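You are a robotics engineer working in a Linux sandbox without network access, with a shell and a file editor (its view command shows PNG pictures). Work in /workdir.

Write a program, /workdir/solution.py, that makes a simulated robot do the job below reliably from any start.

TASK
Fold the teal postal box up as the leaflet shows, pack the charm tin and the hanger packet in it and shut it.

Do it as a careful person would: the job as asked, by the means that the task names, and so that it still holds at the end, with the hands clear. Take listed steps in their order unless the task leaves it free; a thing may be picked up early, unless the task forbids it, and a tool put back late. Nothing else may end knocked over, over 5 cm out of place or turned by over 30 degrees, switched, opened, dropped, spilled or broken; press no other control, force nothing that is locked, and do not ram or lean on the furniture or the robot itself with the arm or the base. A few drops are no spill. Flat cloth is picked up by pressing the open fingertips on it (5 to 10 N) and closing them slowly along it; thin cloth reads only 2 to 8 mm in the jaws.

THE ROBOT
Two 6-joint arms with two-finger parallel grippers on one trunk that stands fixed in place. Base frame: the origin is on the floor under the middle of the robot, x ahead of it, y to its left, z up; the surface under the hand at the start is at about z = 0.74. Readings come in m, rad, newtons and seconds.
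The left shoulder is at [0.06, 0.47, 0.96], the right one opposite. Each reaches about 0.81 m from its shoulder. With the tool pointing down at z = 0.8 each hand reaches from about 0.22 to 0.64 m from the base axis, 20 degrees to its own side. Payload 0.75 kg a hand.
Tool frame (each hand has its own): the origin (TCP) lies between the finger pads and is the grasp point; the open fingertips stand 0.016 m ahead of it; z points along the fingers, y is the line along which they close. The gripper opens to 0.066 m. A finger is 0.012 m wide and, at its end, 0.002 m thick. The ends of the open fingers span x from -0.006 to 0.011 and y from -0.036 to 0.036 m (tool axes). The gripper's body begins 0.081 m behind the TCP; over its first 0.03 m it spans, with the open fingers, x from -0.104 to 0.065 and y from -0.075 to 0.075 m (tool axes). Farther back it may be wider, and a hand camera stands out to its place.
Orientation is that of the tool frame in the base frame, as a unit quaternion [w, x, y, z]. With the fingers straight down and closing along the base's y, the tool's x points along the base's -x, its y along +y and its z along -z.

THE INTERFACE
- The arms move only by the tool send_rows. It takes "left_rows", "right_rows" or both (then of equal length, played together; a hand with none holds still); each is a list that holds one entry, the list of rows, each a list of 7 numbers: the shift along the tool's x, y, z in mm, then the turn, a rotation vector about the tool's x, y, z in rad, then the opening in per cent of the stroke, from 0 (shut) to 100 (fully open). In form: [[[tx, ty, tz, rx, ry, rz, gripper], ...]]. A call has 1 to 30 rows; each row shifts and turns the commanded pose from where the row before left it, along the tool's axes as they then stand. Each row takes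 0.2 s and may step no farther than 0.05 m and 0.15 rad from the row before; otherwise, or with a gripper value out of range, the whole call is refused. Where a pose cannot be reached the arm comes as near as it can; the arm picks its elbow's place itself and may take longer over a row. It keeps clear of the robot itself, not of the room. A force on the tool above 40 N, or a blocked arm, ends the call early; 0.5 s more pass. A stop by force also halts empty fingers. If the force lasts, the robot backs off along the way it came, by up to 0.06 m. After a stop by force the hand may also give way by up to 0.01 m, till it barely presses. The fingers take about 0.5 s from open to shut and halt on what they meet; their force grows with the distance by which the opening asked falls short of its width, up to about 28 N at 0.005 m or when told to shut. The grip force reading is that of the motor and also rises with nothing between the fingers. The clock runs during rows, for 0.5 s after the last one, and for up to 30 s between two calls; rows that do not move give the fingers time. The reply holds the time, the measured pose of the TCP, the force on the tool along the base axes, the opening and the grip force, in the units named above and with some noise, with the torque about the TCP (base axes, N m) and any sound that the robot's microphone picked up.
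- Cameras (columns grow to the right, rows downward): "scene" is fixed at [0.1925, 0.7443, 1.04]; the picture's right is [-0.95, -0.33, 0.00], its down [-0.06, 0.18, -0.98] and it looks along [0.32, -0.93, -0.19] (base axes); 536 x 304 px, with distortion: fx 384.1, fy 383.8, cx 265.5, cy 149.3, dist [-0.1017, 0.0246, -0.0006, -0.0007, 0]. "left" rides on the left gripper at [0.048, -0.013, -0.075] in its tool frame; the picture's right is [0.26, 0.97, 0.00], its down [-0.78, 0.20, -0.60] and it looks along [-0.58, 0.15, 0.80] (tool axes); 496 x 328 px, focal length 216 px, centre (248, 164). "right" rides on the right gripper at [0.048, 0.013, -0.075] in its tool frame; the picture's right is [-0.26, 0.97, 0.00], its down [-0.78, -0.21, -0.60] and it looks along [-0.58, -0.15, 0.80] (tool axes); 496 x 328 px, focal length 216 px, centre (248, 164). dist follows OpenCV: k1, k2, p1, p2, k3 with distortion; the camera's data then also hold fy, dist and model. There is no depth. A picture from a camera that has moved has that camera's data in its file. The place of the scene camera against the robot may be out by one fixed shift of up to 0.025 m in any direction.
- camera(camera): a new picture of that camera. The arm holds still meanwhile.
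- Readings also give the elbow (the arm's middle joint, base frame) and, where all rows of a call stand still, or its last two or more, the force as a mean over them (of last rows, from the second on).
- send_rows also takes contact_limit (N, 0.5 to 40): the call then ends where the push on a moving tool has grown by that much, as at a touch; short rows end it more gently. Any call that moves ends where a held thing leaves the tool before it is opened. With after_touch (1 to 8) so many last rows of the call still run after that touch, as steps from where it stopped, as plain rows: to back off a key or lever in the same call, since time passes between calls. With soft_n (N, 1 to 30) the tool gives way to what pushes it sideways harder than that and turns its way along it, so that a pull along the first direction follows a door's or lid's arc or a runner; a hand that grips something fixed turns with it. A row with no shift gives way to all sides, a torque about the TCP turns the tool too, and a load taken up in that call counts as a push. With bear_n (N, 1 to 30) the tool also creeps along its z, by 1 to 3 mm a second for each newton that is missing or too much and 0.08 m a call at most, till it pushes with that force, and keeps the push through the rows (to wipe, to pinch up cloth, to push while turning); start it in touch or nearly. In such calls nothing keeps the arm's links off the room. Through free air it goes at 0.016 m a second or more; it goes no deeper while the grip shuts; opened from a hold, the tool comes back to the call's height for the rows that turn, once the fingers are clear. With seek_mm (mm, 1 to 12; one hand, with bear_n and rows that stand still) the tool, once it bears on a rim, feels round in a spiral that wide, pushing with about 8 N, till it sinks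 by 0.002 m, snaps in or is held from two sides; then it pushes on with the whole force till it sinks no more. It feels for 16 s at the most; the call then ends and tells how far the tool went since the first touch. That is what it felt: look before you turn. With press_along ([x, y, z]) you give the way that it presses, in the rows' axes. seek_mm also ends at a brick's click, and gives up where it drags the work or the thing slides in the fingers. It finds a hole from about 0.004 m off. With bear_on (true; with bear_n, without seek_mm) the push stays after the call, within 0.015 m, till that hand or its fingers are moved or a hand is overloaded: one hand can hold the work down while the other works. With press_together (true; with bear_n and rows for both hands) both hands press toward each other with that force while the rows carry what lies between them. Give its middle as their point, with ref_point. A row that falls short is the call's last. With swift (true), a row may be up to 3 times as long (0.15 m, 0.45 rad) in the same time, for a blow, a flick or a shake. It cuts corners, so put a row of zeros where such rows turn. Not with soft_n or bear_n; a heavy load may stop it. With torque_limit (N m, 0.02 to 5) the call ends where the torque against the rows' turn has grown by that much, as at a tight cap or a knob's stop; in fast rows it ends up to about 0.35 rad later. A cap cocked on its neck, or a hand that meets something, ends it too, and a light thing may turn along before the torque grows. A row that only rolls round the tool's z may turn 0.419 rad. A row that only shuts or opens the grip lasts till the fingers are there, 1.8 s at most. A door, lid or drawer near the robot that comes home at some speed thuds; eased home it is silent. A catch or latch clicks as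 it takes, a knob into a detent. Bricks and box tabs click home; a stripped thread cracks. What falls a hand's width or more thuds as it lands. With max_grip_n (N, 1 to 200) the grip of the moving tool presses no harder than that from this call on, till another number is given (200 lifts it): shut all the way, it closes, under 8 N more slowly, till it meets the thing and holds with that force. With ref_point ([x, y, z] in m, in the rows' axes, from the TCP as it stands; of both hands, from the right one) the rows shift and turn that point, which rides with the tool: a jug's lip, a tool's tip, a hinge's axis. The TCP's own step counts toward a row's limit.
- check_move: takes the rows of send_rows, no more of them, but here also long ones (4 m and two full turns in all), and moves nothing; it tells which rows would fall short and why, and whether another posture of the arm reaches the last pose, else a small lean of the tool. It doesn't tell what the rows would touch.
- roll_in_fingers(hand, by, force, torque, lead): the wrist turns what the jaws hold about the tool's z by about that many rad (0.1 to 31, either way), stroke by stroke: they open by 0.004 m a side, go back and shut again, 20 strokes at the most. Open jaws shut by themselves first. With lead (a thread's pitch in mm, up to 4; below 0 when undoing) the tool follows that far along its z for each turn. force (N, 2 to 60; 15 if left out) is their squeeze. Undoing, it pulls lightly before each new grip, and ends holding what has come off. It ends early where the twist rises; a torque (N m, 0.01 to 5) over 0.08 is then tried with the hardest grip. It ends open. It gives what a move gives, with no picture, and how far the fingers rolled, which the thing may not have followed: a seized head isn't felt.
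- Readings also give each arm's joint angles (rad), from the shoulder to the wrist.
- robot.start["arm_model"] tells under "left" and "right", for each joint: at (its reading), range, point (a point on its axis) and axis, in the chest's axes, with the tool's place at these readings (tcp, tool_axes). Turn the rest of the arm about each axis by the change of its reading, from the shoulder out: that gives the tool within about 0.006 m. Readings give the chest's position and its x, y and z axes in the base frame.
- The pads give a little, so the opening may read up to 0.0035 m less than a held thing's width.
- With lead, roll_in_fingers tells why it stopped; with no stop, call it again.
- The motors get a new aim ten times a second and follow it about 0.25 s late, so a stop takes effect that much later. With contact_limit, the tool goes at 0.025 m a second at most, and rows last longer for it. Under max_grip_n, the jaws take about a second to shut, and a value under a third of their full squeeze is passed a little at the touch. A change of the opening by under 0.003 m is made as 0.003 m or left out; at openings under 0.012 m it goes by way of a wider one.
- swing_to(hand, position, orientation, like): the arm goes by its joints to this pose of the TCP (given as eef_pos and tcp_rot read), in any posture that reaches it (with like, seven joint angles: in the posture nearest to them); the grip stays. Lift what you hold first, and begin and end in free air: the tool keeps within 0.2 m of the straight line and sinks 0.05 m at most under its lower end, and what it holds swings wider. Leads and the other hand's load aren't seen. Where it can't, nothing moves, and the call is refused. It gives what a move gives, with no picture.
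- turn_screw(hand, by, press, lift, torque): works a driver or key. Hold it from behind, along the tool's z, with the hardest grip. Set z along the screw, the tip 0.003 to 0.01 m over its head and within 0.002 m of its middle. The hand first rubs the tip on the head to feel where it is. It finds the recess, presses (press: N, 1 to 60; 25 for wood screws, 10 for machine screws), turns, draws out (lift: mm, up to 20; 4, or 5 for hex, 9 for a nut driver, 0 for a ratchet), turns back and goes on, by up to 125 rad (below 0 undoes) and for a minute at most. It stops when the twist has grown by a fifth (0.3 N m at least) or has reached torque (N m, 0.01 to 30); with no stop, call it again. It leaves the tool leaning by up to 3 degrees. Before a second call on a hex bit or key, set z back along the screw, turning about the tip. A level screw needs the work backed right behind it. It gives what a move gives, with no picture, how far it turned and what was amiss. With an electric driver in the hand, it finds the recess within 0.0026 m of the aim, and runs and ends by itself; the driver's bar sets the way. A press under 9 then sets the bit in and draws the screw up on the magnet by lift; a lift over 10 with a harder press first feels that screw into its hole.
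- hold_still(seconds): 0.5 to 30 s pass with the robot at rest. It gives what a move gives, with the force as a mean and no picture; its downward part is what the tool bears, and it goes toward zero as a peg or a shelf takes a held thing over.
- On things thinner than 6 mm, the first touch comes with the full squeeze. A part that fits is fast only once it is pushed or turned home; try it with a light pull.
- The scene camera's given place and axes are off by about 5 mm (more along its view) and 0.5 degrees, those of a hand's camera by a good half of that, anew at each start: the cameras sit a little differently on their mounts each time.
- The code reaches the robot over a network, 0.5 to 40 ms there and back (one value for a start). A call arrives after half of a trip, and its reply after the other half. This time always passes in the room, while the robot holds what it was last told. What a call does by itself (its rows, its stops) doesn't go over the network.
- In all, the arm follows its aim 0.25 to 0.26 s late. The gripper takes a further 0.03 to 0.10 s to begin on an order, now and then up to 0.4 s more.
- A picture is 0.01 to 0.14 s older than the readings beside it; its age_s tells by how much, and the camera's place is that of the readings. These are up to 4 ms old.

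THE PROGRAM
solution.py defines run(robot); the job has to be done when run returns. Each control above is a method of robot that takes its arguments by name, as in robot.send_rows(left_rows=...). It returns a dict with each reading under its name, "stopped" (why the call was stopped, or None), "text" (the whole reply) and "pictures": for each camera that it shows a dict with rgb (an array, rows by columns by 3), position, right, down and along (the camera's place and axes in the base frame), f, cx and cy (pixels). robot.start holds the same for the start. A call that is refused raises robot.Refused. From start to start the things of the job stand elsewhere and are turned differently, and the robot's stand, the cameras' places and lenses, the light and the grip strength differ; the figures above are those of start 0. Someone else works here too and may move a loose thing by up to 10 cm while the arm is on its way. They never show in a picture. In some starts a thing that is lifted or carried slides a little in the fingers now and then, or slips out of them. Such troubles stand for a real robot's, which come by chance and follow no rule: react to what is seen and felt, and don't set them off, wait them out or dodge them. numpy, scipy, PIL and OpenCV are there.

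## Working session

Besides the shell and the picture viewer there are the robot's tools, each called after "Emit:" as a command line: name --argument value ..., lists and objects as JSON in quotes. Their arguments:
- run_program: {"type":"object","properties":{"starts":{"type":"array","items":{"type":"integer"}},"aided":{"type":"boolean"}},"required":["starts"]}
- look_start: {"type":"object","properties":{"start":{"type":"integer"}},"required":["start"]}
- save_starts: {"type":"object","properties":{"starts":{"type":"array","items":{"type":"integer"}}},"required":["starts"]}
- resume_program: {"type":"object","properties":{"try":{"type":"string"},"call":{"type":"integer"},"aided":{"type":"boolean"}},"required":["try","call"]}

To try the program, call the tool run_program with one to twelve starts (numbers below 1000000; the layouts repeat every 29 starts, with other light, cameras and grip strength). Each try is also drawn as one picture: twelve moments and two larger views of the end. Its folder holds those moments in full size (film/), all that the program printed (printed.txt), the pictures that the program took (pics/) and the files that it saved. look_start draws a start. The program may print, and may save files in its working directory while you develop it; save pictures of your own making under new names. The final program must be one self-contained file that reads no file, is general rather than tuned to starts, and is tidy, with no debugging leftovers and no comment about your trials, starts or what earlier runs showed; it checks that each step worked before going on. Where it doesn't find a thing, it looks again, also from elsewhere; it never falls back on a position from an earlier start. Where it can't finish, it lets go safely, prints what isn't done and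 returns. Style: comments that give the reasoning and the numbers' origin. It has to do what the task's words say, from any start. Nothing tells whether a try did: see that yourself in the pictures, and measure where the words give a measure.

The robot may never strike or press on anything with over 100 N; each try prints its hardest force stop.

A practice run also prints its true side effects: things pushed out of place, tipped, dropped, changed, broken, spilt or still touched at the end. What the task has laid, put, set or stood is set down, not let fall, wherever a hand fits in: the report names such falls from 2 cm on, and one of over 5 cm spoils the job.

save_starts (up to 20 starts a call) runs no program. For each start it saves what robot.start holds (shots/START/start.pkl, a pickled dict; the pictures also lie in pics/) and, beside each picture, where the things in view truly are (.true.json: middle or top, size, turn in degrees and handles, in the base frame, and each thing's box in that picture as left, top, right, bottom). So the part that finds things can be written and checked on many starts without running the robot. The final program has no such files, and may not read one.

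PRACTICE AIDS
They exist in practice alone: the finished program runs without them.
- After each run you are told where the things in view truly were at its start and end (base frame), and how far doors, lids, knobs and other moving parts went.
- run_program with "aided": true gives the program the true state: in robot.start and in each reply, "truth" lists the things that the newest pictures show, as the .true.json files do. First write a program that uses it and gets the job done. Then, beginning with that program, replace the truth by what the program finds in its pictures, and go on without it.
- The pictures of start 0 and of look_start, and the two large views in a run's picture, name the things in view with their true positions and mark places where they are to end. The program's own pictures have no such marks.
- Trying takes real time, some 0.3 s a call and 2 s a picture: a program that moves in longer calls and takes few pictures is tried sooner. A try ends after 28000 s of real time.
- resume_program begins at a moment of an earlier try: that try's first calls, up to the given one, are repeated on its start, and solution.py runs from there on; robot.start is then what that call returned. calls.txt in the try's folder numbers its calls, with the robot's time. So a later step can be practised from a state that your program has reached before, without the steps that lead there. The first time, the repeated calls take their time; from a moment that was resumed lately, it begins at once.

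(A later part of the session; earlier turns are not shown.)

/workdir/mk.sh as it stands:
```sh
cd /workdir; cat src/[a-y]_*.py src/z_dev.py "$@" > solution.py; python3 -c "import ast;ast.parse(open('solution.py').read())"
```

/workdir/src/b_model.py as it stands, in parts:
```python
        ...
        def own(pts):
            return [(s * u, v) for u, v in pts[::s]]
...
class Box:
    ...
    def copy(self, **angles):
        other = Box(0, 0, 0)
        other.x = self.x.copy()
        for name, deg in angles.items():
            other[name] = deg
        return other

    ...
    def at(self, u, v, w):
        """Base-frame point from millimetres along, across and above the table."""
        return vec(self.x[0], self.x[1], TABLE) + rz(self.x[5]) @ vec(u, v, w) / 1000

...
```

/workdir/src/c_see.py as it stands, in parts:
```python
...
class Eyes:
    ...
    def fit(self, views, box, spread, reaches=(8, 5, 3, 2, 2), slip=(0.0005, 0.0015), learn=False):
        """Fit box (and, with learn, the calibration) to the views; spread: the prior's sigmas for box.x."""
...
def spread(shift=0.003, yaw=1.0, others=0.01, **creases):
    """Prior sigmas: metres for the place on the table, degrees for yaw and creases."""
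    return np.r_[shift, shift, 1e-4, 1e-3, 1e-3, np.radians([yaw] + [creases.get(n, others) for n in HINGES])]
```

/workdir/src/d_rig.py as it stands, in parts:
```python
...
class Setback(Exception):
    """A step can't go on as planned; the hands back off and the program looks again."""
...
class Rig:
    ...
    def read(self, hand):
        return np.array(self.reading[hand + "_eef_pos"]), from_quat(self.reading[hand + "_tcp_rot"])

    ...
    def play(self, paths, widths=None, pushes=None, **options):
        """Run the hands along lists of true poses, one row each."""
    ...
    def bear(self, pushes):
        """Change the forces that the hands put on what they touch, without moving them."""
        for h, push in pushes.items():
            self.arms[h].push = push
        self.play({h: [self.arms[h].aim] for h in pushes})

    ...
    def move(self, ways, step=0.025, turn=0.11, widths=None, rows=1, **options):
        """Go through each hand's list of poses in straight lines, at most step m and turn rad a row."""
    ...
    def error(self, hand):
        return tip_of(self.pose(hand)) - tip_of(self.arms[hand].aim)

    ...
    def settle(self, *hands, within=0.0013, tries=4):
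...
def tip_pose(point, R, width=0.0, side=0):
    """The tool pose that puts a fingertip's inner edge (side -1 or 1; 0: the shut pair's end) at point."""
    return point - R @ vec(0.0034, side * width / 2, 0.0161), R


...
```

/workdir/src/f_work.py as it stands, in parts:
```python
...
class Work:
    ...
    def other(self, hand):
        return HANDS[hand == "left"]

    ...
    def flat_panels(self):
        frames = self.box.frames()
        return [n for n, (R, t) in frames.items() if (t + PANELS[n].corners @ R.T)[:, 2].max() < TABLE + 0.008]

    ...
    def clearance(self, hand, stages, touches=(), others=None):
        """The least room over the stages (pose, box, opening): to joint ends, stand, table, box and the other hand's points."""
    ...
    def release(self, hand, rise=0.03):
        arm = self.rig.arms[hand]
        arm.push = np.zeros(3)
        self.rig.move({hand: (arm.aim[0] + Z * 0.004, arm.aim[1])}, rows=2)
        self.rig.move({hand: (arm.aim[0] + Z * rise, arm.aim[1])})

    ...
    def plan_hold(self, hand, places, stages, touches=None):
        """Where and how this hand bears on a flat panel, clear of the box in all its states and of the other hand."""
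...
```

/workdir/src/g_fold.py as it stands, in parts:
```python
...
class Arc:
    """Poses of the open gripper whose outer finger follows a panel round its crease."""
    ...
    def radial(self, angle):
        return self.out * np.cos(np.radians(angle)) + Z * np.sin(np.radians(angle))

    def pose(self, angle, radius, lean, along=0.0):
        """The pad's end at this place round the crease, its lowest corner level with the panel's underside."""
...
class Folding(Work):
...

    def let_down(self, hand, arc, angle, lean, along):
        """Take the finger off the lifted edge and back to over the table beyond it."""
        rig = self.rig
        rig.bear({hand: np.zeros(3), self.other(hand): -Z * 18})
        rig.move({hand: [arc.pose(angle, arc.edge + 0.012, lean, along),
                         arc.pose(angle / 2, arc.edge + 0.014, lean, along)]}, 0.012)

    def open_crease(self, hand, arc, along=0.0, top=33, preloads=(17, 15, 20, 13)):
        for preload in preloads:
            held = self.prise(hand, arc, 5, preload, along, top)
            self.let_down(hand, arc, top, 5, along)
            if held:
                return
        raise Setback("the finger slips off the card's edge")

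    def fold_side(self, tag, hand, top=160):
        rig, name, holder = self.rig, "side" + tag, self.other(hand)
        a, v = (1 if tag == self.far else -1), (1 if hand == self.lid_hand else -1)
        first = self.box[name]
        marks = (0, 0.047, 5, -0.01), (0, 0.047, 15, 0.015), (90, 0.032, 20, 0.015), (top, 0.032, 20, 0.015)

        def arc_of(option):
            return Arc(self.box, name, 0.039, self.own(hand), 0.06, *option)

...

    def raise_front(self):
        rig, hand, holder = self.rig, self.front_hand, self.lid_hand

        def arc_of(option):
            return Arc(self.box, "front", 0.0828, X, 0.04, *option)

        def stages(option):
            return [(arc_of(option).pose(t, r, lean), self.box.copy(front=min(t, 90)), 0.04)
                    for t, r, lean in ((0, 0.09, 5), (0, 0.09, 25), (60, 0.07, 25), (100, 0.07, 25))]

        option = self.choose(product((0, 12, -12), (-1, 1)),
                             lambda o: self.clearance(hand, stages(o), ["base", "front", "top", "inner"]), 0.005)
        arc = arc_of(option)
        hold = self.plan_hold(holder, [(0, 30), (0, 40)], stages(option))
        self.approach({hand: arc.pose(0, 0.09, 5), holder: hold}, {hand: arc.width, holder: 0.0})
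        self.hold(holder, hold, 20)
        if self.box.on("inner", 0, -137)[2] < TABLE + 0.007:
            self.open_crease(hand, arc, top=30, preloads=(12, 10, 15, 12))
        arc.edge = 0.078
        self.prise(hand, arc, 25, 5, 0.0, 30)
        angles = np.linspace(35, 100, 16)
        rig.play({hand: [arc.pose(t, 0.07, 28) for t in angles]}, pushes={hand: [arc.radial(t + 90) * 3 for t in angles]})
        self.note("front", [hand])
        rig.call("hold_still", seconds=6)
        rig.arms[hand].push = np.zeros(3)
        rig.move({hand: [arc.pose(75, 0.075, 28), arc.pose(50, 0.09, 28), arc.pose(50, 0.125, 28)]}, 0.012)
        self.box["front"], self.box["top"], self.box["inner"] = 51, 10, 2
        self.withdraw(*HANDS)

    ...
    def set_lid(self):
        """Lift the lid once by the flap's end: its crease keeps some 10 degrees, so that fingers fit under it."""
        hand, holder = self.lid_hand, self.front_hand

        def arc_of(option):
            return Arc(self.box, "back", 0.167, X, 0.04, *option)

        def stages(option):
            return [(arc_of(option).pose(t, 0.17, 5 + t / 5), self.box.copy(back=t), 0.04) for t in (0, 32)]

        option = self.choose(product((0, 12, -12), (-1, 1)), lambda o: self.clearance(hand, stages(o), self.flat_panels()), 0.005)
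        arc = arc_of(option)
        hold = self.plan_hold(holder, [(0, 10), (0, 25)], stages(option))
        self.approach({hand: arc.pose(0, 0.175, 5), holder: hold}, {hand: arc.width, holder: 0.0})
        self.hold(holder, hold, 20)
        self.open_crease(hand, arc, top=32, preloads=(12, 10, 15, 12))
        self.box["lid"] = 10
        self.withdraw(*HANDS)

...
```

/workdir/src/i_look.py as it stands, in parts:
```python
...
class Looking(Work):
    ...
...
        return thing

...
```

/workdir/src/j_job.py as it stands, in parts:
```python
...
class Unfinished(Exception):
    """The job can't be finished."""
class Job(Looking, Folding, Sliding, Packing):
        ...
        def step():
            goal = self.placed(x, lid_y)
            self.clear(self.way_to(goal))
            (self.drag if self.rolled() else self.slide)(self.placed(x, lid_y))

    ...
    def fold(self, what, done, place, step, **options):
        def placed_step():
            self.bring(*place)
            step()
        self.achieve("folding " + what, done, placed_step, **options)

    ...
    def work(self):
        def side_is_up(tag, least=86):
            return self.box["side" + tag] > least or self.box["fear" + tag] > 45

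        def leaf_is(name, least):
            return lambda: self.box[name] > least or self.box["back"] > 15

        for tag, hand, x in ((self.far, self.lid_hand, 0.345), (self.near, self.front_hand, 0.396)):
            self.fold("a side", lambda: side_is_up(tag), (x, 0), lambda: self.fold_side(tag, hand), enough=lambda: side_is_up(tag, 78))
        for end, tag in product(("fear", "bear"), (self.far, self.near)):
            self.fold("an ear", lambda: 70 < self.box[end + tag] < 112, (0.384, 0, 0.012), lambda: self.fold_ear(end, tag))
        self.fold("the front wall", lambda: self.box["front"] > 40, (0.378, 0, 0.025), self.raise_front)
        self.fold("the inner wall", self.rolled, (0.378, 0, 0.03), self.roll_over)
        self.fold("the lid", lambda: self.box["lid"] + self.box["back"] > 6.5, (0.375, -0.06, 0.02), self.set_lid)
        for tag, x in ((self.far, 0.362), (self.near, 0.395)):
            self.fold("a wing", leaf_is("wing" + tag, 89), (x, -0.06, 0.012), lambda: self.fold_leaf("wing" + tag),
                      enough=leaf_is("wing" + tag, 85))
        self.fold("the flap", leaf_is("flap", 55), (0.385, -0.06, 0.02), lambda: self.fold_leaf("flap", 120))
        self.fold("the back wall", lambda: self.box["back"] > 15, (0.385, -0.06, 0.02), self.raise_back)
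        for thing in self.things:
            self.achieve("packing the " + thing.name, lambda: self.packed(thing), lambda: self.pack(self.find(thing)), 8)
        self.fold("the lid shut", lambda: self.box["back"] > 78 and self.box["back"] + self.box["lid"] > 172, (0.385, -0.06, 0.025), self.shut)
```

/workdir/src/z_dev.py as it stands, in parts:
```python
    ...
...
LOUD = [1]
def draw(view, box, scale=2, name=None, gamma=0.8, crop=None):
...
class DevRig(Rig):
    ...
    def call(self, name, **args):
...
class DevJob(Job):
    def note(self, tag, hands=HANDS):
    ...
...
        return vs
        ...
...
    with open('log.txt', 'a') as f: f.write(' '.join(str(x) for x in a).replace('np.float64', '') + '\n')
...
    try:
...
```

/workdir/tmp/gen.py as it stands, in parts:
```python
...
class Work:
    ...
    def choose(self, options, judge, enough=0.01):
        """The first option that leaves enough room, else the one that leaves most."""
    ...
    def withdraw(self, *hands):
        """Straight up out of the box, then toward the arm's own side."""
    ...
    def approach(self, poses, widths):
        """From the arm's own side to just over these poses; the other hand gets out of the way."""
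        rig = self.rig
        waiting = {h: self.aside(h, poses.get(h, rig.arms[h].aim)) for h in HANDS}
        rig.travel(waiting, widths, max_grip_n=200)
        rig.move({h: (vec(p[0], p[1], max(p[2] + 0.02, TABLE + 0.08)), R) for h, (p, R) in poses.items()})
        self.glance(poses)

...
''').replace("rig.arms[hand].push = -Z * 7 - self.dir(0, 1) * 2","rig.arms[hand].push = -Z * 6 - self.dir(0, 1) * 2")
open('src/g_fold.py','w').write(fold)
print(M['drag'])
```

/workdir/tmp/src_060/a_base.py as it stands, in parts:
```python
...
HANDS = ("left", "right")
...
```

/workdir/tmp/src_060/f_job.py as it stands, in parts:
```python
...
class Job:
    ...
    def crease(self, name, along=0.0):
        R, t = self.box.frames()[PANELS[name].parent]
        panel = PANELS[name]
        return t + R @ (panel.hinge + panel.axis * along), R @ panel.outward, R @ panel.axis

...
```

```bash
        """Find the blank, the table and the things, and calibrate arms and cameras on the blank's known outline."""
        rig, eyes = self.rig, self.rig.eyes
        views = self.overview()
        for hand in HANDS:
            eyes.fit_mount(hand, [view for view in views if view.camera == hand])
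        for _ in range(3):
            for view in views:
                eyes.mask(view)
            self.box = eyes.fit(views, search_blank(views)[1], spread(0.02, 5), (25, 18, 12, 8), (0.004, 0.02), True)
            self.box = eyes.fit(views, self.box, spread(0.02, 5), learn=True)
            if self.box.match > 0.7:
                self.site = Site(views, self.box)
                close = self.close_views("left") + self.close_views("right")
                self.box = eyes.fit(views + close, self.box, spread(0.02, 5), (18, 12, 8, 5, 3, 2, 2), learn=True)
                self.surveyed(views + close)
                if self.box.match > 0.85:
                    self.site = Site(views, self.box)
                    for thing in self.things:
                        self.search(thing, views[:-1])
                    return
            eyes.x = eyes.mean.copy()
            views = self.overview()
        raise Unfinished("finding the blank")

    def search(self, thing, views, near=None, half=(0.24, 0.5), least=0.6):
        def allowed(points):
            return self.site.inside(points) > -0.01

        floor = TABLE + (CARD if near is not None and self.packed(thing) else 0)
        score, place, turn = search_thing(thing, views, (0.42, 0) if near is None else near, half, allowed, floor)
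        if score > least:
            thing.place, thing.turn = place, turn
        self.searched(thing, score, place, turn)
        return score > least

    def find(self, thing):
        """Make sure that the thing's place is known."""
        if thing.place is None and not self.search(thing, self.overview()[:-1], least=0.5):
            raise Setback("the %s isn't to be seen" % thing.name)
        return thing

    def spot(self, thing, hand):
        """The thing's place as the hand over it sees it."""
        views = self.views([hand])
        if not self.search(thing, views, thing.place, 0.03, 0.5):
            thing.place = None
            raise Setback("the %s isn't where it was" % thing.name)

    def look_round(self):
        views = []
        for ahead, toward in ((0.03, (-0.45, 0.5)), (-0.03, (0.1, 0.45))):
            target = self.box.at(0, 35, 15) + X * ahead
            poses = {}
            for h in HANDS:
                options = [self.look_pose(h, target, vec(toward[0] - back, -SIGN[h] * toward[1], 1), 0.30) for back in np.arange(0, 0.8, 0.1)]
                poses[h] = max(options, key=lambda pose: min(self.room(h, pose, STROKE), 0.015))
            self.rig.travel(poses, dict.fromkeys(HANDS, STROKE))
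            views += self.views(HANDS)
        return views + self.views(["scene"])

    def inspect(self):
        self.look_round()

    def glance(self, hands):
        self.views(hands)
E
python3 - <<'E'
s=open('/workdir/src/b_model.py').read()
s=s.replace('''    def on(self, name,''','''    def corners(self):
        return np.vstack([t + PANELS[name].corners @ R.T for name, (R, t) in self.frames().items()])

    def on(self, name,''')
open('/workdir/src/b_model.py','w').write(s)
s=open('/workdir/src/z_dev.py').read()
i=s.index('class DevJob'); j=s.index('def resume')
s=s[:i]+'''class DevJob(Job):
    def note(self, tag, hands=HANDS):
        if not LOUD[0]: return
        g = self.rig
        if LOUD[0] > 1: g.look(hands[0])
        out = '%-7s#%d' % (tag, g.n)
        for h in hands:
            A = rz(self.box.x[5]) * [self.flip, 1, 1]
            out += ' %s %s e%s F%s' % ('F' if h == self.front_hand else 'L', self.local(tip_of(g.pose(h))), g.error(h) @ A * 1e3, (g.force(h) @ A).round().astype(int))
        log(out, delta(g) if LOUD[0] > 1 else '')
    def chosen(self, score, option):
        log('  chose', option, '%.3f' % score)
    def surveyed(self, views):
        log('surveyed', self.box, '%.2f' % self.box.match, '| true', self.rig.tb, [v.matched * 10 // max(1, v.expected) for v in views])
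        log('  site', [(round(float(a), 2), round(np.degrees(np.arctan2(n[1], n[0]))), round(float(d), 3)) for a, n, d in self.site.edges + [self.site.leaflet]])
    def searched(self, thing, score, place, turn):
        t = self.rig.things.get(thing.name)
        log('  %s #%d %.2f' % (thing.name, self.rig.n, score), place[:2] * 1e3, '%.0f' % np.degrees(turn), '' if t is None else 'err %s %.0f z%.3f' % ((place[:2] - t['centre'][:2]) * 1e3, t['yaw'] % 180, t['centre'][2]))
    def look_round(self):
        vs = Job.look_round(self)
        with open('looks.pkl', 'ab') as f: pickle.dump(([v.n for v in vs], self.box.x.copy(), None if self.rig.tb is None else self.rig.tb.x.copy()), f)
        return vs
    def glance(self, hands):
        n = self.rig.n + 1; Job.glance(self, hands)
        with open('glances.pkl', 'ab') as f: pickle.dump((list(range(n, self.rig.n + 1)), self.box.x.copy(), None if self.rig.tb is None else self.rig.tb.x.copy()), f)
    def inspect(self):
        if CHEAT:
            self.look_round(); self.box = self.box.copy(); self.box.x[5:] = self.rig.tb.x[5:]; self.box.x[:2] = self.rig.tb.x[:2]
        else: Job.inspect(self)
        log('  inspect #%d' % self.rig.n, delta(self.rig) if self.rig.tb is not None else self.box)
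        self.save('%d' % self.rig.n)
    def achieve(self, what, done, step, *a, **k):
        def loud(): log('==', what, '#%d' % self.rig.n); step()
        Job.achieve(self, what, done, loud, *a, **k)
    def save(self, tag):
        self.rig.checkpoint(tag, **{k: v for k, v in self.__dict__.items() if k != 'rig'})
def log(*a):
    with open('log.txt', 'a') as f: f.write(' '.join(str(x) for x in a).replace('np.float64', '') + '\\n')
def whole(robot, path=None):
    if path: g, j = resume(robot, path)
    else: g = DevRig(robot); j = DevJob(g)
    try:
        if not path: j.survey(); j.settle_on_a_place(); log('middle', j.middle, 'flip', j.flip); j.save('%d' % g.n)
        j.work(); print('DONE')
    except Unfinished as u: print('UNFINISHED', u)
'''+s[j:]
s=s.replace("        print('CHECKPOINT', tag, 'call', self.n)\n","")
s=s.replace("self.views = []; self.tb = None","self.views = []; self.tb = None; self.things = {}")
s=s.replace("        if self.truth: self.tb = truth_box(self.truth, self.tb)\n","        if self.truth: self.tb = truth_box(self.truth, self.tb); self.things.update({t['name']: t for t in self.truth if 'box' not in t['name']})\n")
s=s.replace("print('  #%d' % self.n, [e[:150] for e in ex])","log('  #%d' % self.n, [e[:150] for e in ex])")
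s=s.replace("if k % 3 == 0 and LOUD[0]: self.look(hand); print(","if k % 3 == 0 and LOUD[0] > 1: self.look(hand); log(")
s=s.replace("CHEAT = True\n","CHEAT = True\n_print = print\ndef print(*a):\n    _print(*a)\n    if 'runs' in os.getcwd(): log('!!', *a)\n")
open('/workdir/src/z_dev.py','w').write(s)
E
cat > tmp/e.py <<'E'
def run(robot): whole(robot)
E
sh mk.sh tmp/e.py; python3 -m pyflakes solution.py 2>/dev/null | head; python3 -c "import solution"
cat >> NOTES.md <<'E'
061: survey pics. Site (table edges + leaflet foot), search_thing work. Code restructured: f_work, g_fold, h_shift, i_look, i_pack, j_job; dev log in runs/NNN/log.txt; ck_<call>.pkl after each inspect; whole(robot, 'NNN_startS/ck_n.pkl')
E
```

```text
(no output)
```

Emit:
run_program --starts '[10]' --aided true

```text
start 10: the program ran to its end; ended at 674 s after 509 calls; force stops 0; side effects: none; picture: runs/062_start10/film.png
truly, at the start (base frame, m): teal postal box middle [0.332, -0.012, 0.741], turned -106.0 degrees; charm tin middle [0.35, 0.272, 0.748], turned -37.0 degrees; teal postal box inside top [0.333, -0.012, 0.743], turned -106.0 degrees; hanger packet middle [0.331, -0.245, 0.748], turned -1.0 degrees; teal postal box left side middle [0.358, 0.081, 0.741], turned to 0.0 degrees (shut 90.0, open 0.0); teal postal box left front ear middle [0.285, 0.101, 0.741], turned to -0.0 degrees (shut 90.0, open 0.0); teal postal box right back ear middle [0.376, -0.124, 0.741], turned to 0.0 degrees (shut 90.0, open 0.0); teal postal box left back ear middle [0.428, 0.061, 0.741], turned to 0.0 degrees (shut 90.0, open 0.0); teal postal box right lid wing middle [0.448, -0.133, 0.741], turned to 0.0 degrees (shut 90.0, open 0.0); teal postal box front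 wall middle [0.261, 0.008, 0.741], turned to -0.0 degrees (shut 90.0, open 0.0); teal postal box right side middle [0.306, -0.104, 0.741], turned to 0.0 degrees (shut 90.0, open 0.0); teal postal box wall top middle [0.239, 0.014, 0.741], turned to -0.0 degrees (shut 90.0, open 0.0); teal postal box inner wall middle [0.217, 0.02, 0.741], turned to 0.0 degrees (shut 90.0, open 0.0); teal postal box back wall middle [0.403, -0.032, 0.741], turned to -0.0 degrees (shut 90.0, open 0.0); teal postal box lid middle [0.469, -0.05, 0.741], turned to -0.0 degrees (shut 90.0, open 0.0); teal postal box left lid wing middle [0.494, 0.032, 0.741], turned to 0.0 degrees (shut 90.0, open 0.0)
truly, at the end (base frame, m): teal postal box middle [0.405, -0.019, 0.741], turned 172.0 degrees; charm tin middle [0.35, 0.272, 0.748], turned -37.0 degrees; teal postal box inside top [0.405, -0.021, 0.743], turned 172.0 degrees; hanger packet middle [0.241, -0.26, 0.748], turned -1.0 degrees; teal postal box left back ear middle [0.484, -0.099, 0.762], turned to -40.2 degrees (shut 90.0, open 0.0); teal postal box back wall middle [0.395, -0.092, 0.741], turned to 0.0 degrees (shut 90.0, open 0.0); teal postal box lid middle [0.385, -0.16, 0.742], turned to -0.0 degrees (shut 90.0, open 0.0); teal postal box wall top middle [0.419, 0.077, 0.742], turned to -0.0 degrees (shut 90.0, open 0.0); teal postal box front wall middle [0.416, 0.054, 0.742], turned to 0.1 degrees (shut 90.0, open 0.0); teal postal box inner wall middle [0.422, 0.099, 0.742], turned to 0.0 degrees (shut 90.0, open 0.0); teal postal box left front ear middle [0.505, 0.036, 0.762], turned to -41.8 degrees (shut 90.0, open 0.0); teal postal box left lid wing middle [0.469, -0.174, 0.742], turned to 0.0 degrees (shut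 90.0, open 0.0); teal postal box left side middle [0.479, -0.03, 0.761], turned to 94.2 degrees (shut 90.0, open 0.0); teal postal box lid flap middle [0.376, -0.223, 0.742], turned to 0.0 degrees (shut 90.0, open 0.0); teal postal box right front ear middle [0.321, 0.069, 0.742], turned to 0.1 degrees (shut 90.0, open 0.0); teal postal box right lid wing middle [0.299, -0.15, 0.742], turned to 0.0 degrees (shut 90.0, open 0.0)
truly, parts that move: teal postal box left side turns from 90 (shut) to 0 (open) degrees: 0 at the start, 0 to 159.2 on the way, 94.2 at the end; teal postal box left front ear turns from 90 (shut) to 0 (open) degrees: -0 at the start, -74.5 to -0 on the way, -41.8 at the end; teal postal box right back ear turns from 90 (shut) to 0 (open) degrees: 0 at the start, 0 to 0.1 on the way, 0.1 at the end; teal postal box left back ear turns from 90 (shut) to 0 (open) degrees: 0 at the start, -71.4 to 0 on the way, -40.2 at the end; teal postal box right lid wing turns from 90 (shut) to 0 (open) degrees: 0 at the start, 0 to 0 on the way, 0 at the end; teal postal box front wall turns from 90 (shut) to 0 (open) degrees: -0 at the start, -0 to 0.1 on the way, 0.1 at the end; teal postal box right side turns from 90 (shut) to 0 (open) degrees: 0 at the start, 0 to 1.7 on the way, 0 at the end; teal postal box wall top turns from 90 (shut) to 0 (open) degrees: -0 at the start, -0.1 to -0 on the way, -0 at the end
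folding a side: the finger slips off the card's edge
folding a side: the finger slips off the card's edge
folding a side: the finger slips off the card's edge
folding a side: the finger slips off the card's edge
UNFINISHED folding a side
```

```bash
cd /workdir; cat runs/062_start10/log.txt | cut -c1-170 | head -150
```

```text
surveyed (0.3357 -0.0144 253.9)  0.95 | true (0.3320 -0.0120 -106.0)  [9, 9, 10, 9, 9, 9, 9, 9, 9, 9, 9, 9, 9, 9, 9, 9, 9, 9, 9, 8, 9, 9, 9, 9, 9]
  site [(0.72, 92, 0.417), (0.78, -178, -0.202), (0.97, -88, 0.408), (0.95, -4, 0.589)]
  charm tin #49 0.89 [355.5 270. ] 0 err [ 5.5 -2. ] 143 z0.748
  hanger packet #49 0.82 [ 331.5 -247.5] 0 err [ 0.5 -2.5] 179 z0.748
middle 0.0 flip -1
== folding a side #49
== sliding the box into reach #49
== moving the hanger packet aside #49
  chose (((-2.4), 'right', -12, (180.0), (0.0), 0), ()) 0.015
  hanger packet #53 0.86 [ 328.5 -247.5] 0 err [-2.5 -2.5] 179 z0.748
at     #57 L [-225.1   57.7    5.8] e[0.8 0.  0.8] F[ 0  0 -2] 
got 35.6#58 L [-225.8   57.4    4.3] e[ 0.2 -0.3 -0.7] F[-1  0  2] 
put    #62 L [-263.9  -25.5    3.9] e[-1.4 -1.6 -0.1] F[ 1  1 -2] 
  hanger packet #66 0.80 [ 238.5 -261.5] 177 err [-2.5 -1.5] 179 z0.748
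  inspect #74 (0.332 -0.012 -106) 
  inspect #107 (0.333 -0.009 -174) 
== sliding the box into reach #107
  inspect #133 (0.353 -0.004 -176) 
  chose (30, -1) 0.013
  chose ((10, -30), 35, 0, -90) 0.010
loaded #147 L [84.7 -7.5  9.1] e[-1.   2.6  1.5] F[-11  -7 -12] 
lifted #148 L [ 30.7 -33.5  18.6] e[-49.5 -26.  -13.9] F[-6 10  6] 
loaded #155 L [ 80.2 -11.1   8.9] e[-5.5 -1.1  1.3] F[ -9  -6 -12] 
lifted #156 L [76.8 -9.1 23.7] e[-3.5  2.  -8.9] F[-16   3   1] 
loaded #162 L [77.7 15.  14. ] e[-7.3  0.1  1.6] F[ -1  -9 -14] 
lifted #163 L [75.9 15.3 32.1] e[-3.6  0.3 -5.9] F[-10   2   1] 
short  #164 L [12.4 16.  20.8] e[-6.5  1.1 -5.2] F[ 1 -1 -1] 
over   #165 L [12.4 16.  20.8] e[-6.5  1.1 -5.2] F[ 1 -1 -1] 
  inspect #175 (0.341 -0.001 180) sideL=5 
== folding a side #175
  chose (30, -1) 0.022
  chose ((10, -30), 35, 0, -90) 0.010
loaded #188 L [84.4 18.6 13.7] e[-0.7  3.6  1. ] F[ -5  -7 -12] 
lifted #189 L [77.2 20.6 32.1] e[-2.2  2.  -6.1] F[-10   1   1] 
short  #190 L [27.4 16.6 34.4] e[8.4 1.6 8.2] F[ -1  -6 -13] 
short  #191 L [26.5 16.4 32.8] e[7.6 1.4 6.6] F[ -4  -4 -13] 
short  #192 L [25.5 16.3 31.9] e[6.5 1.3 5.6] F[ -5  -4 -15] 
over   #194 L [24.4 16.5 30.9] e[5.4 1.6 4.7] F[ -6  -4 -17] 
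  inspect #204 (0.335 0.002 177) sideL=95 fearL=-42 bearL=-40 
== folding a side #204
== sliding the box into reach #204
  inspect #232 (0.398 0.003 179) 
  chose (20, -1) 0.009
  chose ((-10, 30), 35, 15, 180) 0.011
loaded #246 F [-80.9  11.1   6.8] e[4.7 1.  0.8] F[13 -5 -2] 
lifted #247 F [-40.7 -12.9  27.6] e[ 39.4 -24.   -3.4] F[-3 -2  4] 
loaded #253 F [-73.4   4.6   6.7] e[12.3 -5.4  0.7] F[10  0 -5] 
lifted #254 F [-46.5 -15.6  28.4] e[ 33.6 -20.2  -2.5] F[-1 -1  3] 
loaded #261 F [-70.4   5.5   7.3] e[15.3 -4.5  1.8] F[13 -2 -3] 
lifted #262 F [-37.  -22.6  25.6] e[ 43.1 -28.1  -4.8] F[-2 -2  5] 
loaded #269 F [-71.7   4.7   6.6] e[14.  -5.3  1.1] F[ 7 -1 -4] 
lifted #270 F [-50.1 -13.5  28. ] e[ 30.  -18.2  -2.6] F[-1 -1  3] 
!! folding a side: the finger slips off the card's edge
  inspect #281 (0.405 -0.019 171) 
== folding a side #281
== sliding the box into reach #281
  inspect #307 (0.398 0.003 -180) 
  chose (20, -1) 0.008
  chose ((-10, 30), 35, 15, 180) 0.011
loaded #321 F [-81.5  10.1   6.7] e[4.2 0.1 0.8] F[15 -2 -4] 
lifted #322 F [-41.5 -13.3  27.2] e[ 38.5 -23.4  -3.6] F[-1 -1  3] 
loaded #329 F [-74.8   6.3   6.9] e[10.8 -3.8  1.1] F[11  0 -5] 
lifted #330 F [-45.4 -14.7  27.7] e[ 34.7 -20.9  -3. ] F[-1  0  3] 
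loaded #337 F [-71.1   5.4   7.2] e[14.5 -4.6  1.7] F[14 -1 -4] 
lifted #338 F [-35.7 -21.5  25.9] e[ 44.4 -26.9  -4.6] F[-4 -3  6] 
loaded #345 F [-78.8   8.3   6.5] e[ 6.9 -1.8  0.6] F[10 -2 -4] 
lifted #346 F [-48.8  -9.5  28.8] e[ 31.2 -17.7  -2.1] F[-1 -1  3] 
!! folding a side: the finger slips off the card's edge
  inspect #357 (0.404 -0.020 172) 
== folding a side #357
== sliding the box into reach #357
  inspect #383 (0.397 0.003 180) 
  chose (20, -1) 0.007
  chose ((-10, 30), 35, 15, 180) 0.011
loaded #397 F [-80.9   9.5   6.8] e[ 4.8 -0.6  1.3] F[15 -1 -6] 
lifted #398 F [-40.3 -14.7  27.2] e[ 39.8 -24.2  -3.2] F[-2  0  3] 
loaded #405 F [-74.1   5.9   6.9] e[11.6 -4.1  1.2] F[11  0 -5] 
lifted #406 F [-44.9 -14.4  28.5] e[ 35.2 -20.3  -2.1] F[-1 -1  2] 
loaded #413 F [-72.    6.6   7.4] e[13.6 -3.5  1.7] F[14 -3 -3] 
lifted #414 F [-35.5 -21.4  26.6] e[ 44.5 -28.   -4.1] F[-2 -1  3] 
loaded #421 F [-73.1   5.6   6.6] e[12.6 -4.5  0.8] F[ 8 -1 -4] 
lifted #422 F [-49.  -12.2  28.7] e[ 31.1 -17.8  -2.1] F[-1 -1  3] 
!! folding a side: the finger slips off the card's edge
  inspect #433 (0.403 -0.018 172) 
== folding a side #433
== sliding the box into reach #433
  inspect #459 (0.398 0.004 -180) 
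  chose (20, -1) 0.008
  chose ((-10, 30), 35, 15, 180) 0.011
loaded #473 F [-81.5  10.3   6.9] e[4.1 0.2 0.8] F[14 -3 -4] 
lifted #474 F [-40.2 -13.   28. ] e[ 39.8 -23.2  -3. ] F[-2 -2  4] 
loaded #481 F [-73.7   5.8   6.8] e[12.  -4.2  1. ] F[10 -1 -5] 
lifted #482 F [-44.7 -14.3  29.3] e[ 35.3 -20.1  -1.4] F[-1  0  2] 
loaded #489 F [-70.7   5.5   7.4] e[15.  -4.5  1.8] F[14 -2 -4] 
lifted #490 F [-34.7 -22.8  27.1] e[ 45.4 -28.3  -3.5] F[-2 -1  3] 
loaded #497 F [-77.3   7.2   6.5] e[ 8.3 -2.9  0.9] F[10  0 -5] 
lifted #498 F [-48.9 -11.3  28.6] e[ 31.2 -18.5  -1.9] F[-1  1  2] 
!! folding a side: the finger slips off the card's edge
  inspect #509 (0.405 -0.019 172) 
!! UNFINISHED folding a side
```

```bash
cd /workdir; python3 - <<'E'
s=open('src/g_fold.py').read()
def cut(name):
    global s
    i=s.index('    def %s('%name); j=s.find('\n    def ',i+5)
    old=s[i:j+1]; s=s[:i]+'@@%s@@'%name+s[j+1:]; return old
def put(name,text):
    global s
    cut(name); s=s.replace('@@%s@@'%name,text.lstrip('\n')+('\n' if text else ''))
put('let_down','');put('open_crease','')
put('prise','''
    def touch_down(self, hand, arc, lean, along):
        """Set the finger on the table just outside the panel's edge and note how high the table feels."""
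        rig = self.rig
        arc.floor = 0.004
        rig.move({hand: arc.pose(0, arc.edge + 0.008, lean, along)}, 0.012)
        rig.settle(hand, tries=1)
        arc.floor, rig.arms[hand].push = 0.0, -Z * 9
        rig.move({hand: arc.pose(0, arc.edge + 0.008, lean, along)}, 0.002)
        arc.floor = rig.error(hand)[2]

    def lift(self, hand, arc, radius, leans, along, angles, preload):
        """Raise a panel by its edge, which the finger's pad presses toward the crease."""
        rig = self.rig
        rig.bear({hand: -Z * 5 - arc.out * preload, self.other(hand): -Z * 24 + arc.out * preload / 2})
        along += rig.error(hand) @ arc.along
        self.note("loaded", [hand])
        angles = np.linspace(*angles, int(np.radians(angles[1] - angles[0]) * radius / 0.003) + 2)
        rig.play({hand: [arc.pose(a, radius, lean, along) for a, lean in zip(angles, np.linspace(*leans, len(angles)))]},
                 pushes={hand: [arc.radial(a + 90) * 3 - arc.radial(a) * preload for a in angles]})
        self.note("lifted", [hand])
        if rig.error(hand) @ arc.out < -0.015:
            raise Setback("the finger has slipped off the card's edge")

    def get_under(self, hand, arc, lean, along, depth, hold):
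        """The lid's hand presses the raised lid flat, which rocks the rest of the blank off the table. The finger
        slides under the panel's edge, and the lid's hand goes over to hold the floor down."""
        rig, holder = self.rig, self.lid_hand
        rock = tip_pose(self.at(0, 140, 2.8), hold[1])
        self.approach({hand: arc.pose(0, arc.edge + 0.008, lean, along), holder: rock}, {hand: arc.width, holder: 0.0})
        self.touch_down(hand, arc, lean, along)
        self.hold(holder, rock, 14)
        self.note("rocked")
        rig.arms[hand].push = -Z * 5 - arc.out * 6
        rig.move({hand: arc.pose(0, arc.edge - depth, lean, along)}, 0.002)
        rig.bear({hand: -Z * 8 - arc.out * 2})
        self.note("under", [hand])
        self.release(holder, 0.03)
        rig.move({holder: (hold[0] + Z * 0.035, hold[1])})
        self.note("let go", [hand])
        self.hold(holder, hold, 20)
        self.note("held")
''')
put('fold_side','''
    def fold_side(self, tag, top=160):
        rig, name, hand, holder = self.rig, "side" + tag, self.front_hand, self.lid_hand
        a, first, ears = (1 if tag == self.far else -1), self.box[name], ["fear" + tag, "bear" + tag]
        marks = (0, 0.047, 24), (90, 0.032, 20), (top, 0.032, 20)

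        def arc_of(option):
            return Arc(self.box, name, 0.039, self.own(hand), 0.06, *option)

        def stages(option):
            return [(arc_of(option).pose(*mark, 0.015), self.box.copy(**{name: mark[0]}), 0.06) for mark in marks]

        option = self.choose(product((30, 20, 38), (-1, 1)),
                             lambda o: self.clearance(hand, stages(o), self.flat_panels() + [name] + ears), 0.005)
        arc = arc_of(option)
        hold = self.plan_hold(holder, [(10 * a, 30), (0, 42)], stages(option))
        if first < 25:
            self.get_under(hand, arc, 24, 0.015, 0.005, hold)
            self.lift(hand, arc, 0.035, (24, 20), 0.015, (0, 36), 8)
        else:
            entry = arc.pose(first - 25, 0.045, 20, 0.015)
            self.approach({hand: entry, holder: hold}, {hand: arc.width, holder: 0.0})
            self.hold(holder, hold, 22)
            rig.move({hand: entry}, 0.012)
        angles = np.linspace(45 if first < 25 else first - 15, top, 16)
        rig.play({hand: [arc.pose(t, 0.032, 20, 0.015) for t in angles]},
                 pushes={hand: [arc.radial(t + 90) * 4 for t in angles]})
        for _ in range(3):
            short = -rig.error(hand) @ arc.radial(top + 80)
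            self.note("short", [hand])
            if short < 0.002:
                break
            rig.bear({hand: arc.radial(top + 80) * (np.linalg.norm(rig.arms[hand].push) + 3)})
        rig.call("hold_still", seconds=10)
        self.note("over", [hand])
        rig.bear({hand: np.zeros(3), holder: -Z * 10})
        rig.move({hand: [arc.pose(135, 0.038, 20, 0.015), arc.pose(105, 0.055, 20, 0.015)]}, 0.008)
        self.box = self.box.copy(**{name: 0.59 * top}, **dict.fromkeys(ears, -40))
        self.withdraw(*HANDS)
''')
put('raise_front','''
    def raise_front(self):
        rig, hand, holder = self.rig, self.front_hand, self.lid_hand

        def arc_of(option):
            return Arc(self.box, "front", 0.0828, X, 0.04, *option)

        def stages(option):
            return [(arc_of(option).pose(t, r, 35), self.box.copy(front=min(t, 90)), 0.04)
                    for t, r in ((0, 0.09), (60, 0.07), (100, 0.07))]

        option = self.choose(product((0, 12, -12), (-1, 1)),
                             lambda o: self.clearance(hand, stages(o), ["base", "front", "top", "inner"]), 0.005)
        arc = arc_of(option)
        hold = self.plan_hold(holder, [(0, 30), (0, 40)], stages(option))
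        self.get_under(hand, arc, 35, 0.0, 0.012, hold)
        angles = np.linspace(5, 100, 26)
        rig.play({hand: [arc.pose(t, 0.07, np.interp(t, (0, 35), (35, 28))) for t in angles]},
                 pushes={hand: [arc.radial(t + 90) * 3 for t in angles]})
        self.note("front", [hand])
        rig.call("hold_still", seconds=6)
        rig.arms[hand].push = np.zeros(3)
        rig.move({hand: [arc.pose(75, 0.075, 28), arc.pose(50, 0.09, 28), arc.pose(50, 0.125, 28)]}, 0.012)
        self.box = self.box.copy(front=51, top=10, inner=2)
        self.withdraw(*HANDS)
''')
s=s.replace('''        self.open_crease(hand, arc, top=32, preloads=(12, 10, 15, 12))
        self.box["lid"] = 10
''','''        self.touch_down(hand, arc, 5, 0.0)
        rig.arms[hand].push = -Z * 8 - arc.out * 10
        rig.move({hand: arc.pose(0, arc.edge, 5)}, 0.002)
        self.lift(hand, arc, arc.edge, (5, 12), 0.0, (0, 32), 12)
        rig.call("hold_still", seconds=3)
        rig.bear({hand: np.zeros(3), holder: -Z * 18})
        rig.move({hand: [arc.pose(32, arc.edge + 0.012, 5), arc.pose(16, arc.edge + 0.014, 5)]}, 0.012)
        self.box["lid"] = 10
''').replace('''so that fingers fit under it."""
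        hand, holder = self.lid_hand''','''so that fingers fit under it."""
        rig, hand, holder = self.rig, self.lid_hand''')
open('src/g_fold.py','w').write(s)
s=open('src/j_job.py').read()
s=s.replace('''        self.fold("the lid", lambda: self.box["lid"] + self.box["back"] > 6.5, (0.375, -0.06, 0.02), self.set_lid)
''','')
s=s.replace('''        for tag, hand, x in ((self.far, self.lid_hand, 0.345), (self.near, self.front_hand, 0.396)):
            self.fold("a side", lambda: side_is_up(tag), (x, 0), lambda: self.fold_side(tag, hand)''','''        self.fold("the lid", lambda: self.box["lid"] + self.box["back"] > 6.5, (0.345, 0), self.set_lid, tries=6)
        for tag, x in ((self.far, 0.345), (self.near, 0.4)):
            self.fold("a side", lambda: side_is_up(tag), (x, 0), lambda: self.fold_side(tag)''')
open('src/j_job.py','w').write(s)
s=open('src/z_dev.py').read()
s=s.replace("self.look_round(); self.box = self.box.copy(); self.box.x[5:] = self.rig.tb.x[5:]; self.box.x[:2] = self.rig.tb.x[:2]",
"vs = self.look_round(); self.box = self.box.copy(); self.box.x[5:] = self.rig.tb.x[5:]; self.box.x[:2] = self.rig.tb.x[:2]\n            self.box = self.rig.eyes.fit(vs, self.box, spread(0.004, 1.5)); log('  fit', (self.box.x[:2] - self.rig.tb.x[:2]) * 1e3, '%.1f m%.2f' % (np.degrees(self.box.x[5] - self.rig.tb.x[5]), self.box.match))")
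s=s.replace("        def loud(): log('==', what, '#%d' % self.rig.n); step()\n","        def loud():\n            log('==', what, '#%d' % self.rig.n); STEPS[0] -= 1\n            if STEPS[0] < 0: raise Unfinished('dev limit')\n            step()\n").replace("LOUD = [1]","LOUD = [1]; STEPS = [999]")
open('src/z_dev.py','w').write(s)
E
cat > tmp/e.py <<'E'
def run(robot):
    LOUD[0]=2;STEPS[0]=7;whole(robot,'062_start10/ck_133.pkl')
E
sh mk.sh tmp/e.py; python3 -c "import solution"
```

```text
(no output)
```

Emit:
resume_program --try "062_start10" --call 133 --aided true

```text
start 10: the program ran to its end; ended at 426 s after 224 calls; force stops 0; side effects: none; picture: runs/063_start10/film.png
truly, at the start (base frame, m): teal postal box middle [0.332, -0.012, 0.741], turned -106.0 degrees; charm tin middle [0.35, 0.272, 0.748], turned -37.0 degrees; teal postal box inside top [0.333, -0.012, 0.743], turned -106.0 degrees; hanger packet middle [0.331, -0.245, 0.748], turned -1.0 degrees; teal postal box left side middle [0.358, 0.081, 0.741], turned to 0.0 degrees (shut 90.0, open 0.0); teal postal box left front ear middle [0.285, 0.101, 0.741], turned to -0.0 degrees (shut 90.0, open 0.0); teal postal box right back ear middle [0.376, -0.124, 0.741], turned to 0.0 degrees (shut 90.0, open 0.0); teal postal box left back ear middle [0.428, 0.061, 0.741], turned to 0.0 degrees (shut 90.0, open 0.0); teal postal box right lid wing middle [0.448, -0.133, 0.741], turned to 0.0 degrees (shut 90.0, open 0.0); teal postal box front wall middle [0.261, 0.008, 0.741], turned to -0.0 degrees (shut 90.0, open 0.0); teal postal box right side middle [0.306, -0.104, 0.741], turned to 0.0 degrees (shut 90.0, open 0.0); teal postal box wall top middle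 [0.239, 0.014, 0.741], turned to -0.0 degrees (shut 90.0, open 0.0); teal postal box inner wall middle [0.217, 0.02, 0.741], turned to 0.0 degrees (shut 90.0, open 0.0); teal postal box back wall middle [0.403, -0.032, 0.741], turned to -0.0 degrees (shut 90.0, open 0.0); teal postal box lid middle [0.469, -0.05, 0.741], turned to -0.0 degrees (shut 90.0, open 0.0); teal postal box left lid wing middle [0.494, 0.032, 0.741], turned to 0.0 degrees (shut 90.0, open 0.0)
truly, at the end (base frame, m): teal postal box middle [0.336, -0.018, 0.742], turned -177.0 degrees; charm tin middle [0.35, 0.272, 0.748], turned -37.0 degrees; teal postal box inside top [0.337, -0.019, 0.743], turned -177.0 degrees; hanger packet middle [0.241, -0.26, 0.748], turned -1.0 degrees; teal postal box lid middle [0.344, -0.158, 0.755], turned to 16.5 degrees (shut 90.0, open 0.0); teal postal box lid flap middle [0.347, -0.219, 0.774], turned to 1.0 degrees (shut 90.0, open 0.0); teal postal box left lid wing middle [0.43, -0.155, 0.756], turned to 0.1 degrees (shut 90.0, open 0.0); teal postal box back wall middle [0.34, -0.091, 0.741], turned to -0.0 degrees (shut 90.0, open 0.0); teal postal box wall top middle [0.331, 0.079, 0.742], turned to 0.1 degrees (shut 90.0, open 0.0); teal postal box front wall middle [0.332, 0.056, 0.742], turned to 0.2 degrees (shut 90.0, open 0.0); teal postal box inner wall middle [0.33, 0.101, 0.742], turned to 0.1 degrees (shut 90.0, open 0.0); teal postal box right lid wing middle [0.258, -0.165, 0.756], turned to 0.1 degrees (shut 90.0, open 0.0); teal postal box left front ear middle [0.428, 0.062, 0.742], turned to 0.2 degrees (shut 90.0, open 0.0); teal postal box left back ear middle [0.436, -0.085, 0.742], turned to 0.2 degrees (shut 90.0, open 0.0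); teal postal box left side middle [0.432, -0.012, 0.742], turned to 0.0 degrees (shut 90.0, open 0.0); teal postal box right back ear middle [0.245, -0.096, 0.742], turned to 0.2 degrees (shut 90.0, open 0.0)
truly, parts that move: teal postal box left side turns from 90 (shut) to 0 (open) degrees: 0 at the start, 0 to 0 on the way, 0 at the end; teal postal box left front ear turns from 90 (shut) to 0 (open) degrees: -0 at the start, -0 to 0.2 on the way, 0.2 at the end; teal postal box right back ear turns from 90 (shut) to 0 (open) degrees: 0 at the start, 0 to 0.2 on the way, 0.2 at the end; teal postal box left back ear turns from 90 (shut) to 0 (open) degrees: 0 at the start, 0 to 0.2 on the way, 0.2 at the end; teal postal box right lid wing turns from 90 (shut) to 0 (open) degrees: 0 at the start, 0 to 0.1 on the way, 0.1 at the end; teal postal box front wall turns from 90 (shut) to 0 (open) degrees: -0 at the start, -0 to 0.2 on the way, 0.2 at the end; teal postal box right side turns from 90 (shut) to 0 (open) degrees: 0 at the start, 0 to 0 on the way, 0 at the end; teal postal box wall top turns from 90 (shut) to 0 (open) degrees: -0 at the start, -0 to 0.1 on the way, 0.1 at the end
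folding a side: the finger has slipped off the card's edge
folding a side: the finger has slipped off the card's edge
folding a side: the finger has slipped off the card's edge
UNFINISHED dev limit
```

```bash
cd /workdir; cat runs/063_start10/log.txt | cut -c1-170 | head -90
```

```text
== folding the lid #133
  chose (0, -1) 0.043
  chose ((0, 10), 35, 0, -90) 0.021
loaded #148 L [  1.8 200.2   3.5] e[ 1.9 -0.9  0.5] F[ -2 -11  -4] (0.352 -0.001 -176) 
lifted #151 L [  2.  164.2  98.4] e[  0.2 -11.9   4.1] F[-5 -3 -1] back=2 lid=42 flap=4 
  fit [ 3.2 -2.5] -0.8 m0.94
  inspect #162 (0.350 0.003 -175) back=-0 lid=18 flap=1 
== folding a side #162
== sliding the box into reach #162
  fit [ 3.1 -2.5] -0.8 m0.93
  inspect #188 (0.338 0.004 180) 
  chose (30, -1) 0.010
  chose ((10, 30), 35, 0, -45) 0.011
rocked #201 F [ 99.8 -17.3  16.6] e[ 2.9 -2.3  1. ] F[  0   1 -10] L [  0.6 139.1   6.6] e[ 0.6 -0.9  0.4] F[ -1   1 -13] back=-2 lid=11 tilt10
under  #204 F [ 86.6 -19.8  17.2] e[ 2.6 -4.9  0.4] F[  0   4 -11] tilt10
let go #208 F [ 86.4 -19.9  17.1] e[ 2.5 -4.9  0.3] F[  0   5 -11] (0.336 0.004 -179) lid=15 
held   #214 F [ 86.2 -20.   17.1] e[ 2.3 -5.1  0.3] F[  0   5 -12] L [ 9.6 32.   7.2] e[-0.4  2.   0.4] F[  3  -5 -25] (0.334 0.001 -179) back=0 
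loaded #216 F [ 84.5 -18.9  17.3] e[ 0.5 -4.   0.5] F[-5  5 -9] 
lifted #218 F [53.3 -9.7 28.2] e[-24.    9.2  -7.1] F[ 0 -1  1] 
!! folding a side: the finger has slipped off the card's edge
  fit [ 3.5 -2.8] -0.4 m0.93
  inspect #227 (0.331 -0.016 -179) 
== folding a side #227
== sliding the box into reach #227
  fit [ 2.9 -3.4] -0.1 m0.93
  inspect #253 (0.343 0.004 -180) lid=17 
  chose (30, -1) 0.010
  chose ((10, 30), 35, 0, -45) 0.011
rocked #266 F [ 99.5 -15.6  16.7] e[ 2.5 -0.7  1.2] F[-1  0 -9] L [ -0.8 140.7   6.6] e[-0.8  0.7  0.4] F[  2  -2 -17] (0.343 0.002 -179) back=-2 lid=12 tilt10
under  #269 F [ 85.8 -18.6  17. ] e[ 1.9 -3.6  0.1] F[ -1   3 -10] tilt10
let go #273 F [ 85.8 -18.7  17.1] e[ 1.8 -3.7  0.2] F[  0   4 -11] (0.340 0.003 -178) lid=15 
held   #279 F [ 85.6 -18.8  16.9] e[ 1.7 -3.8  0. ] F[  0   4 -11] L [ 9.1 32.7  6.8] e[-0.9  2.7  0.1] F[  4  -7 -26] (0.338 0.000 -178) back=0 
loaded #281 F [ 83.9 -17.9  17.6] e[-0.1 -2.9  0.7] F[-5  5 -9] 
lifted #283 F [53.6 -8.1 27.6] e[-23.8   9.8  -7.8] F[-1 -2  3] 
!! folding a side: the finger has slipped off the card's edge
  fit [ 3.2 -3.2] -0.8 m0.93
  inspect #292 (0.336 -0.016 -178) 
== folding a side #292
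== sliding the box into reach #292
  fit [ 3.7 -2.8] -0.6 m0.93
  inspect #318 (0.342 0.004 -179) lid=17 
  chose (30, -1) 0.011
  chose ((10, 30), 35, 0, -45) 0.011
rocked #331 F [ 98.  -16.9  16.6] e[ 1.1 -1.9  1.1] F[  1   3 -12] L [  0.9 139.7   6.5] e[ 0.9 -0.3  0.3] F[ -1   1 -13] (0.343 0.003 -177) back=-2 lid=12 tilt10
under  #334 F [ 86.4 -19.   17.1] e[ 2.4 -4.   0.3] F[ -1   4 -11] tilt10
let go #338 F [ 86.2 -19.2  17.1] e[ 2.2 -4.2  0.4] F[  0   4 -11] (0.340 0.003 -177) lid=15 
held   #344 F [ 86.  -19.4  16.9] e[ 2.1 -4.4  0.2] F[  0   4 -11] L [ 9.  31.5  7.1] e[-1.   1.5  0.4] F[  3  -5 -24] (0.339 0.001 -177) back=0 
loaded #346 F [ 84.6 -18.9  17.2] e[ 0.6 -3.9  0.5] F[-5  5 -9] (0.339 -0.001 -177) 
lifted #348 F [52.6 -9.6 26.9] e[-24.8   9.2  -8.4] F[-1 -2  3] 
!! folding a side: the finger has slipped off the card's edge
  fit [ 3.6 -2.5] -0.4 m0.92
  inspect #357 (0.336 -0.018 -177) lid=16 
== folding a side #357
!! UNFINISHED dev limit
```

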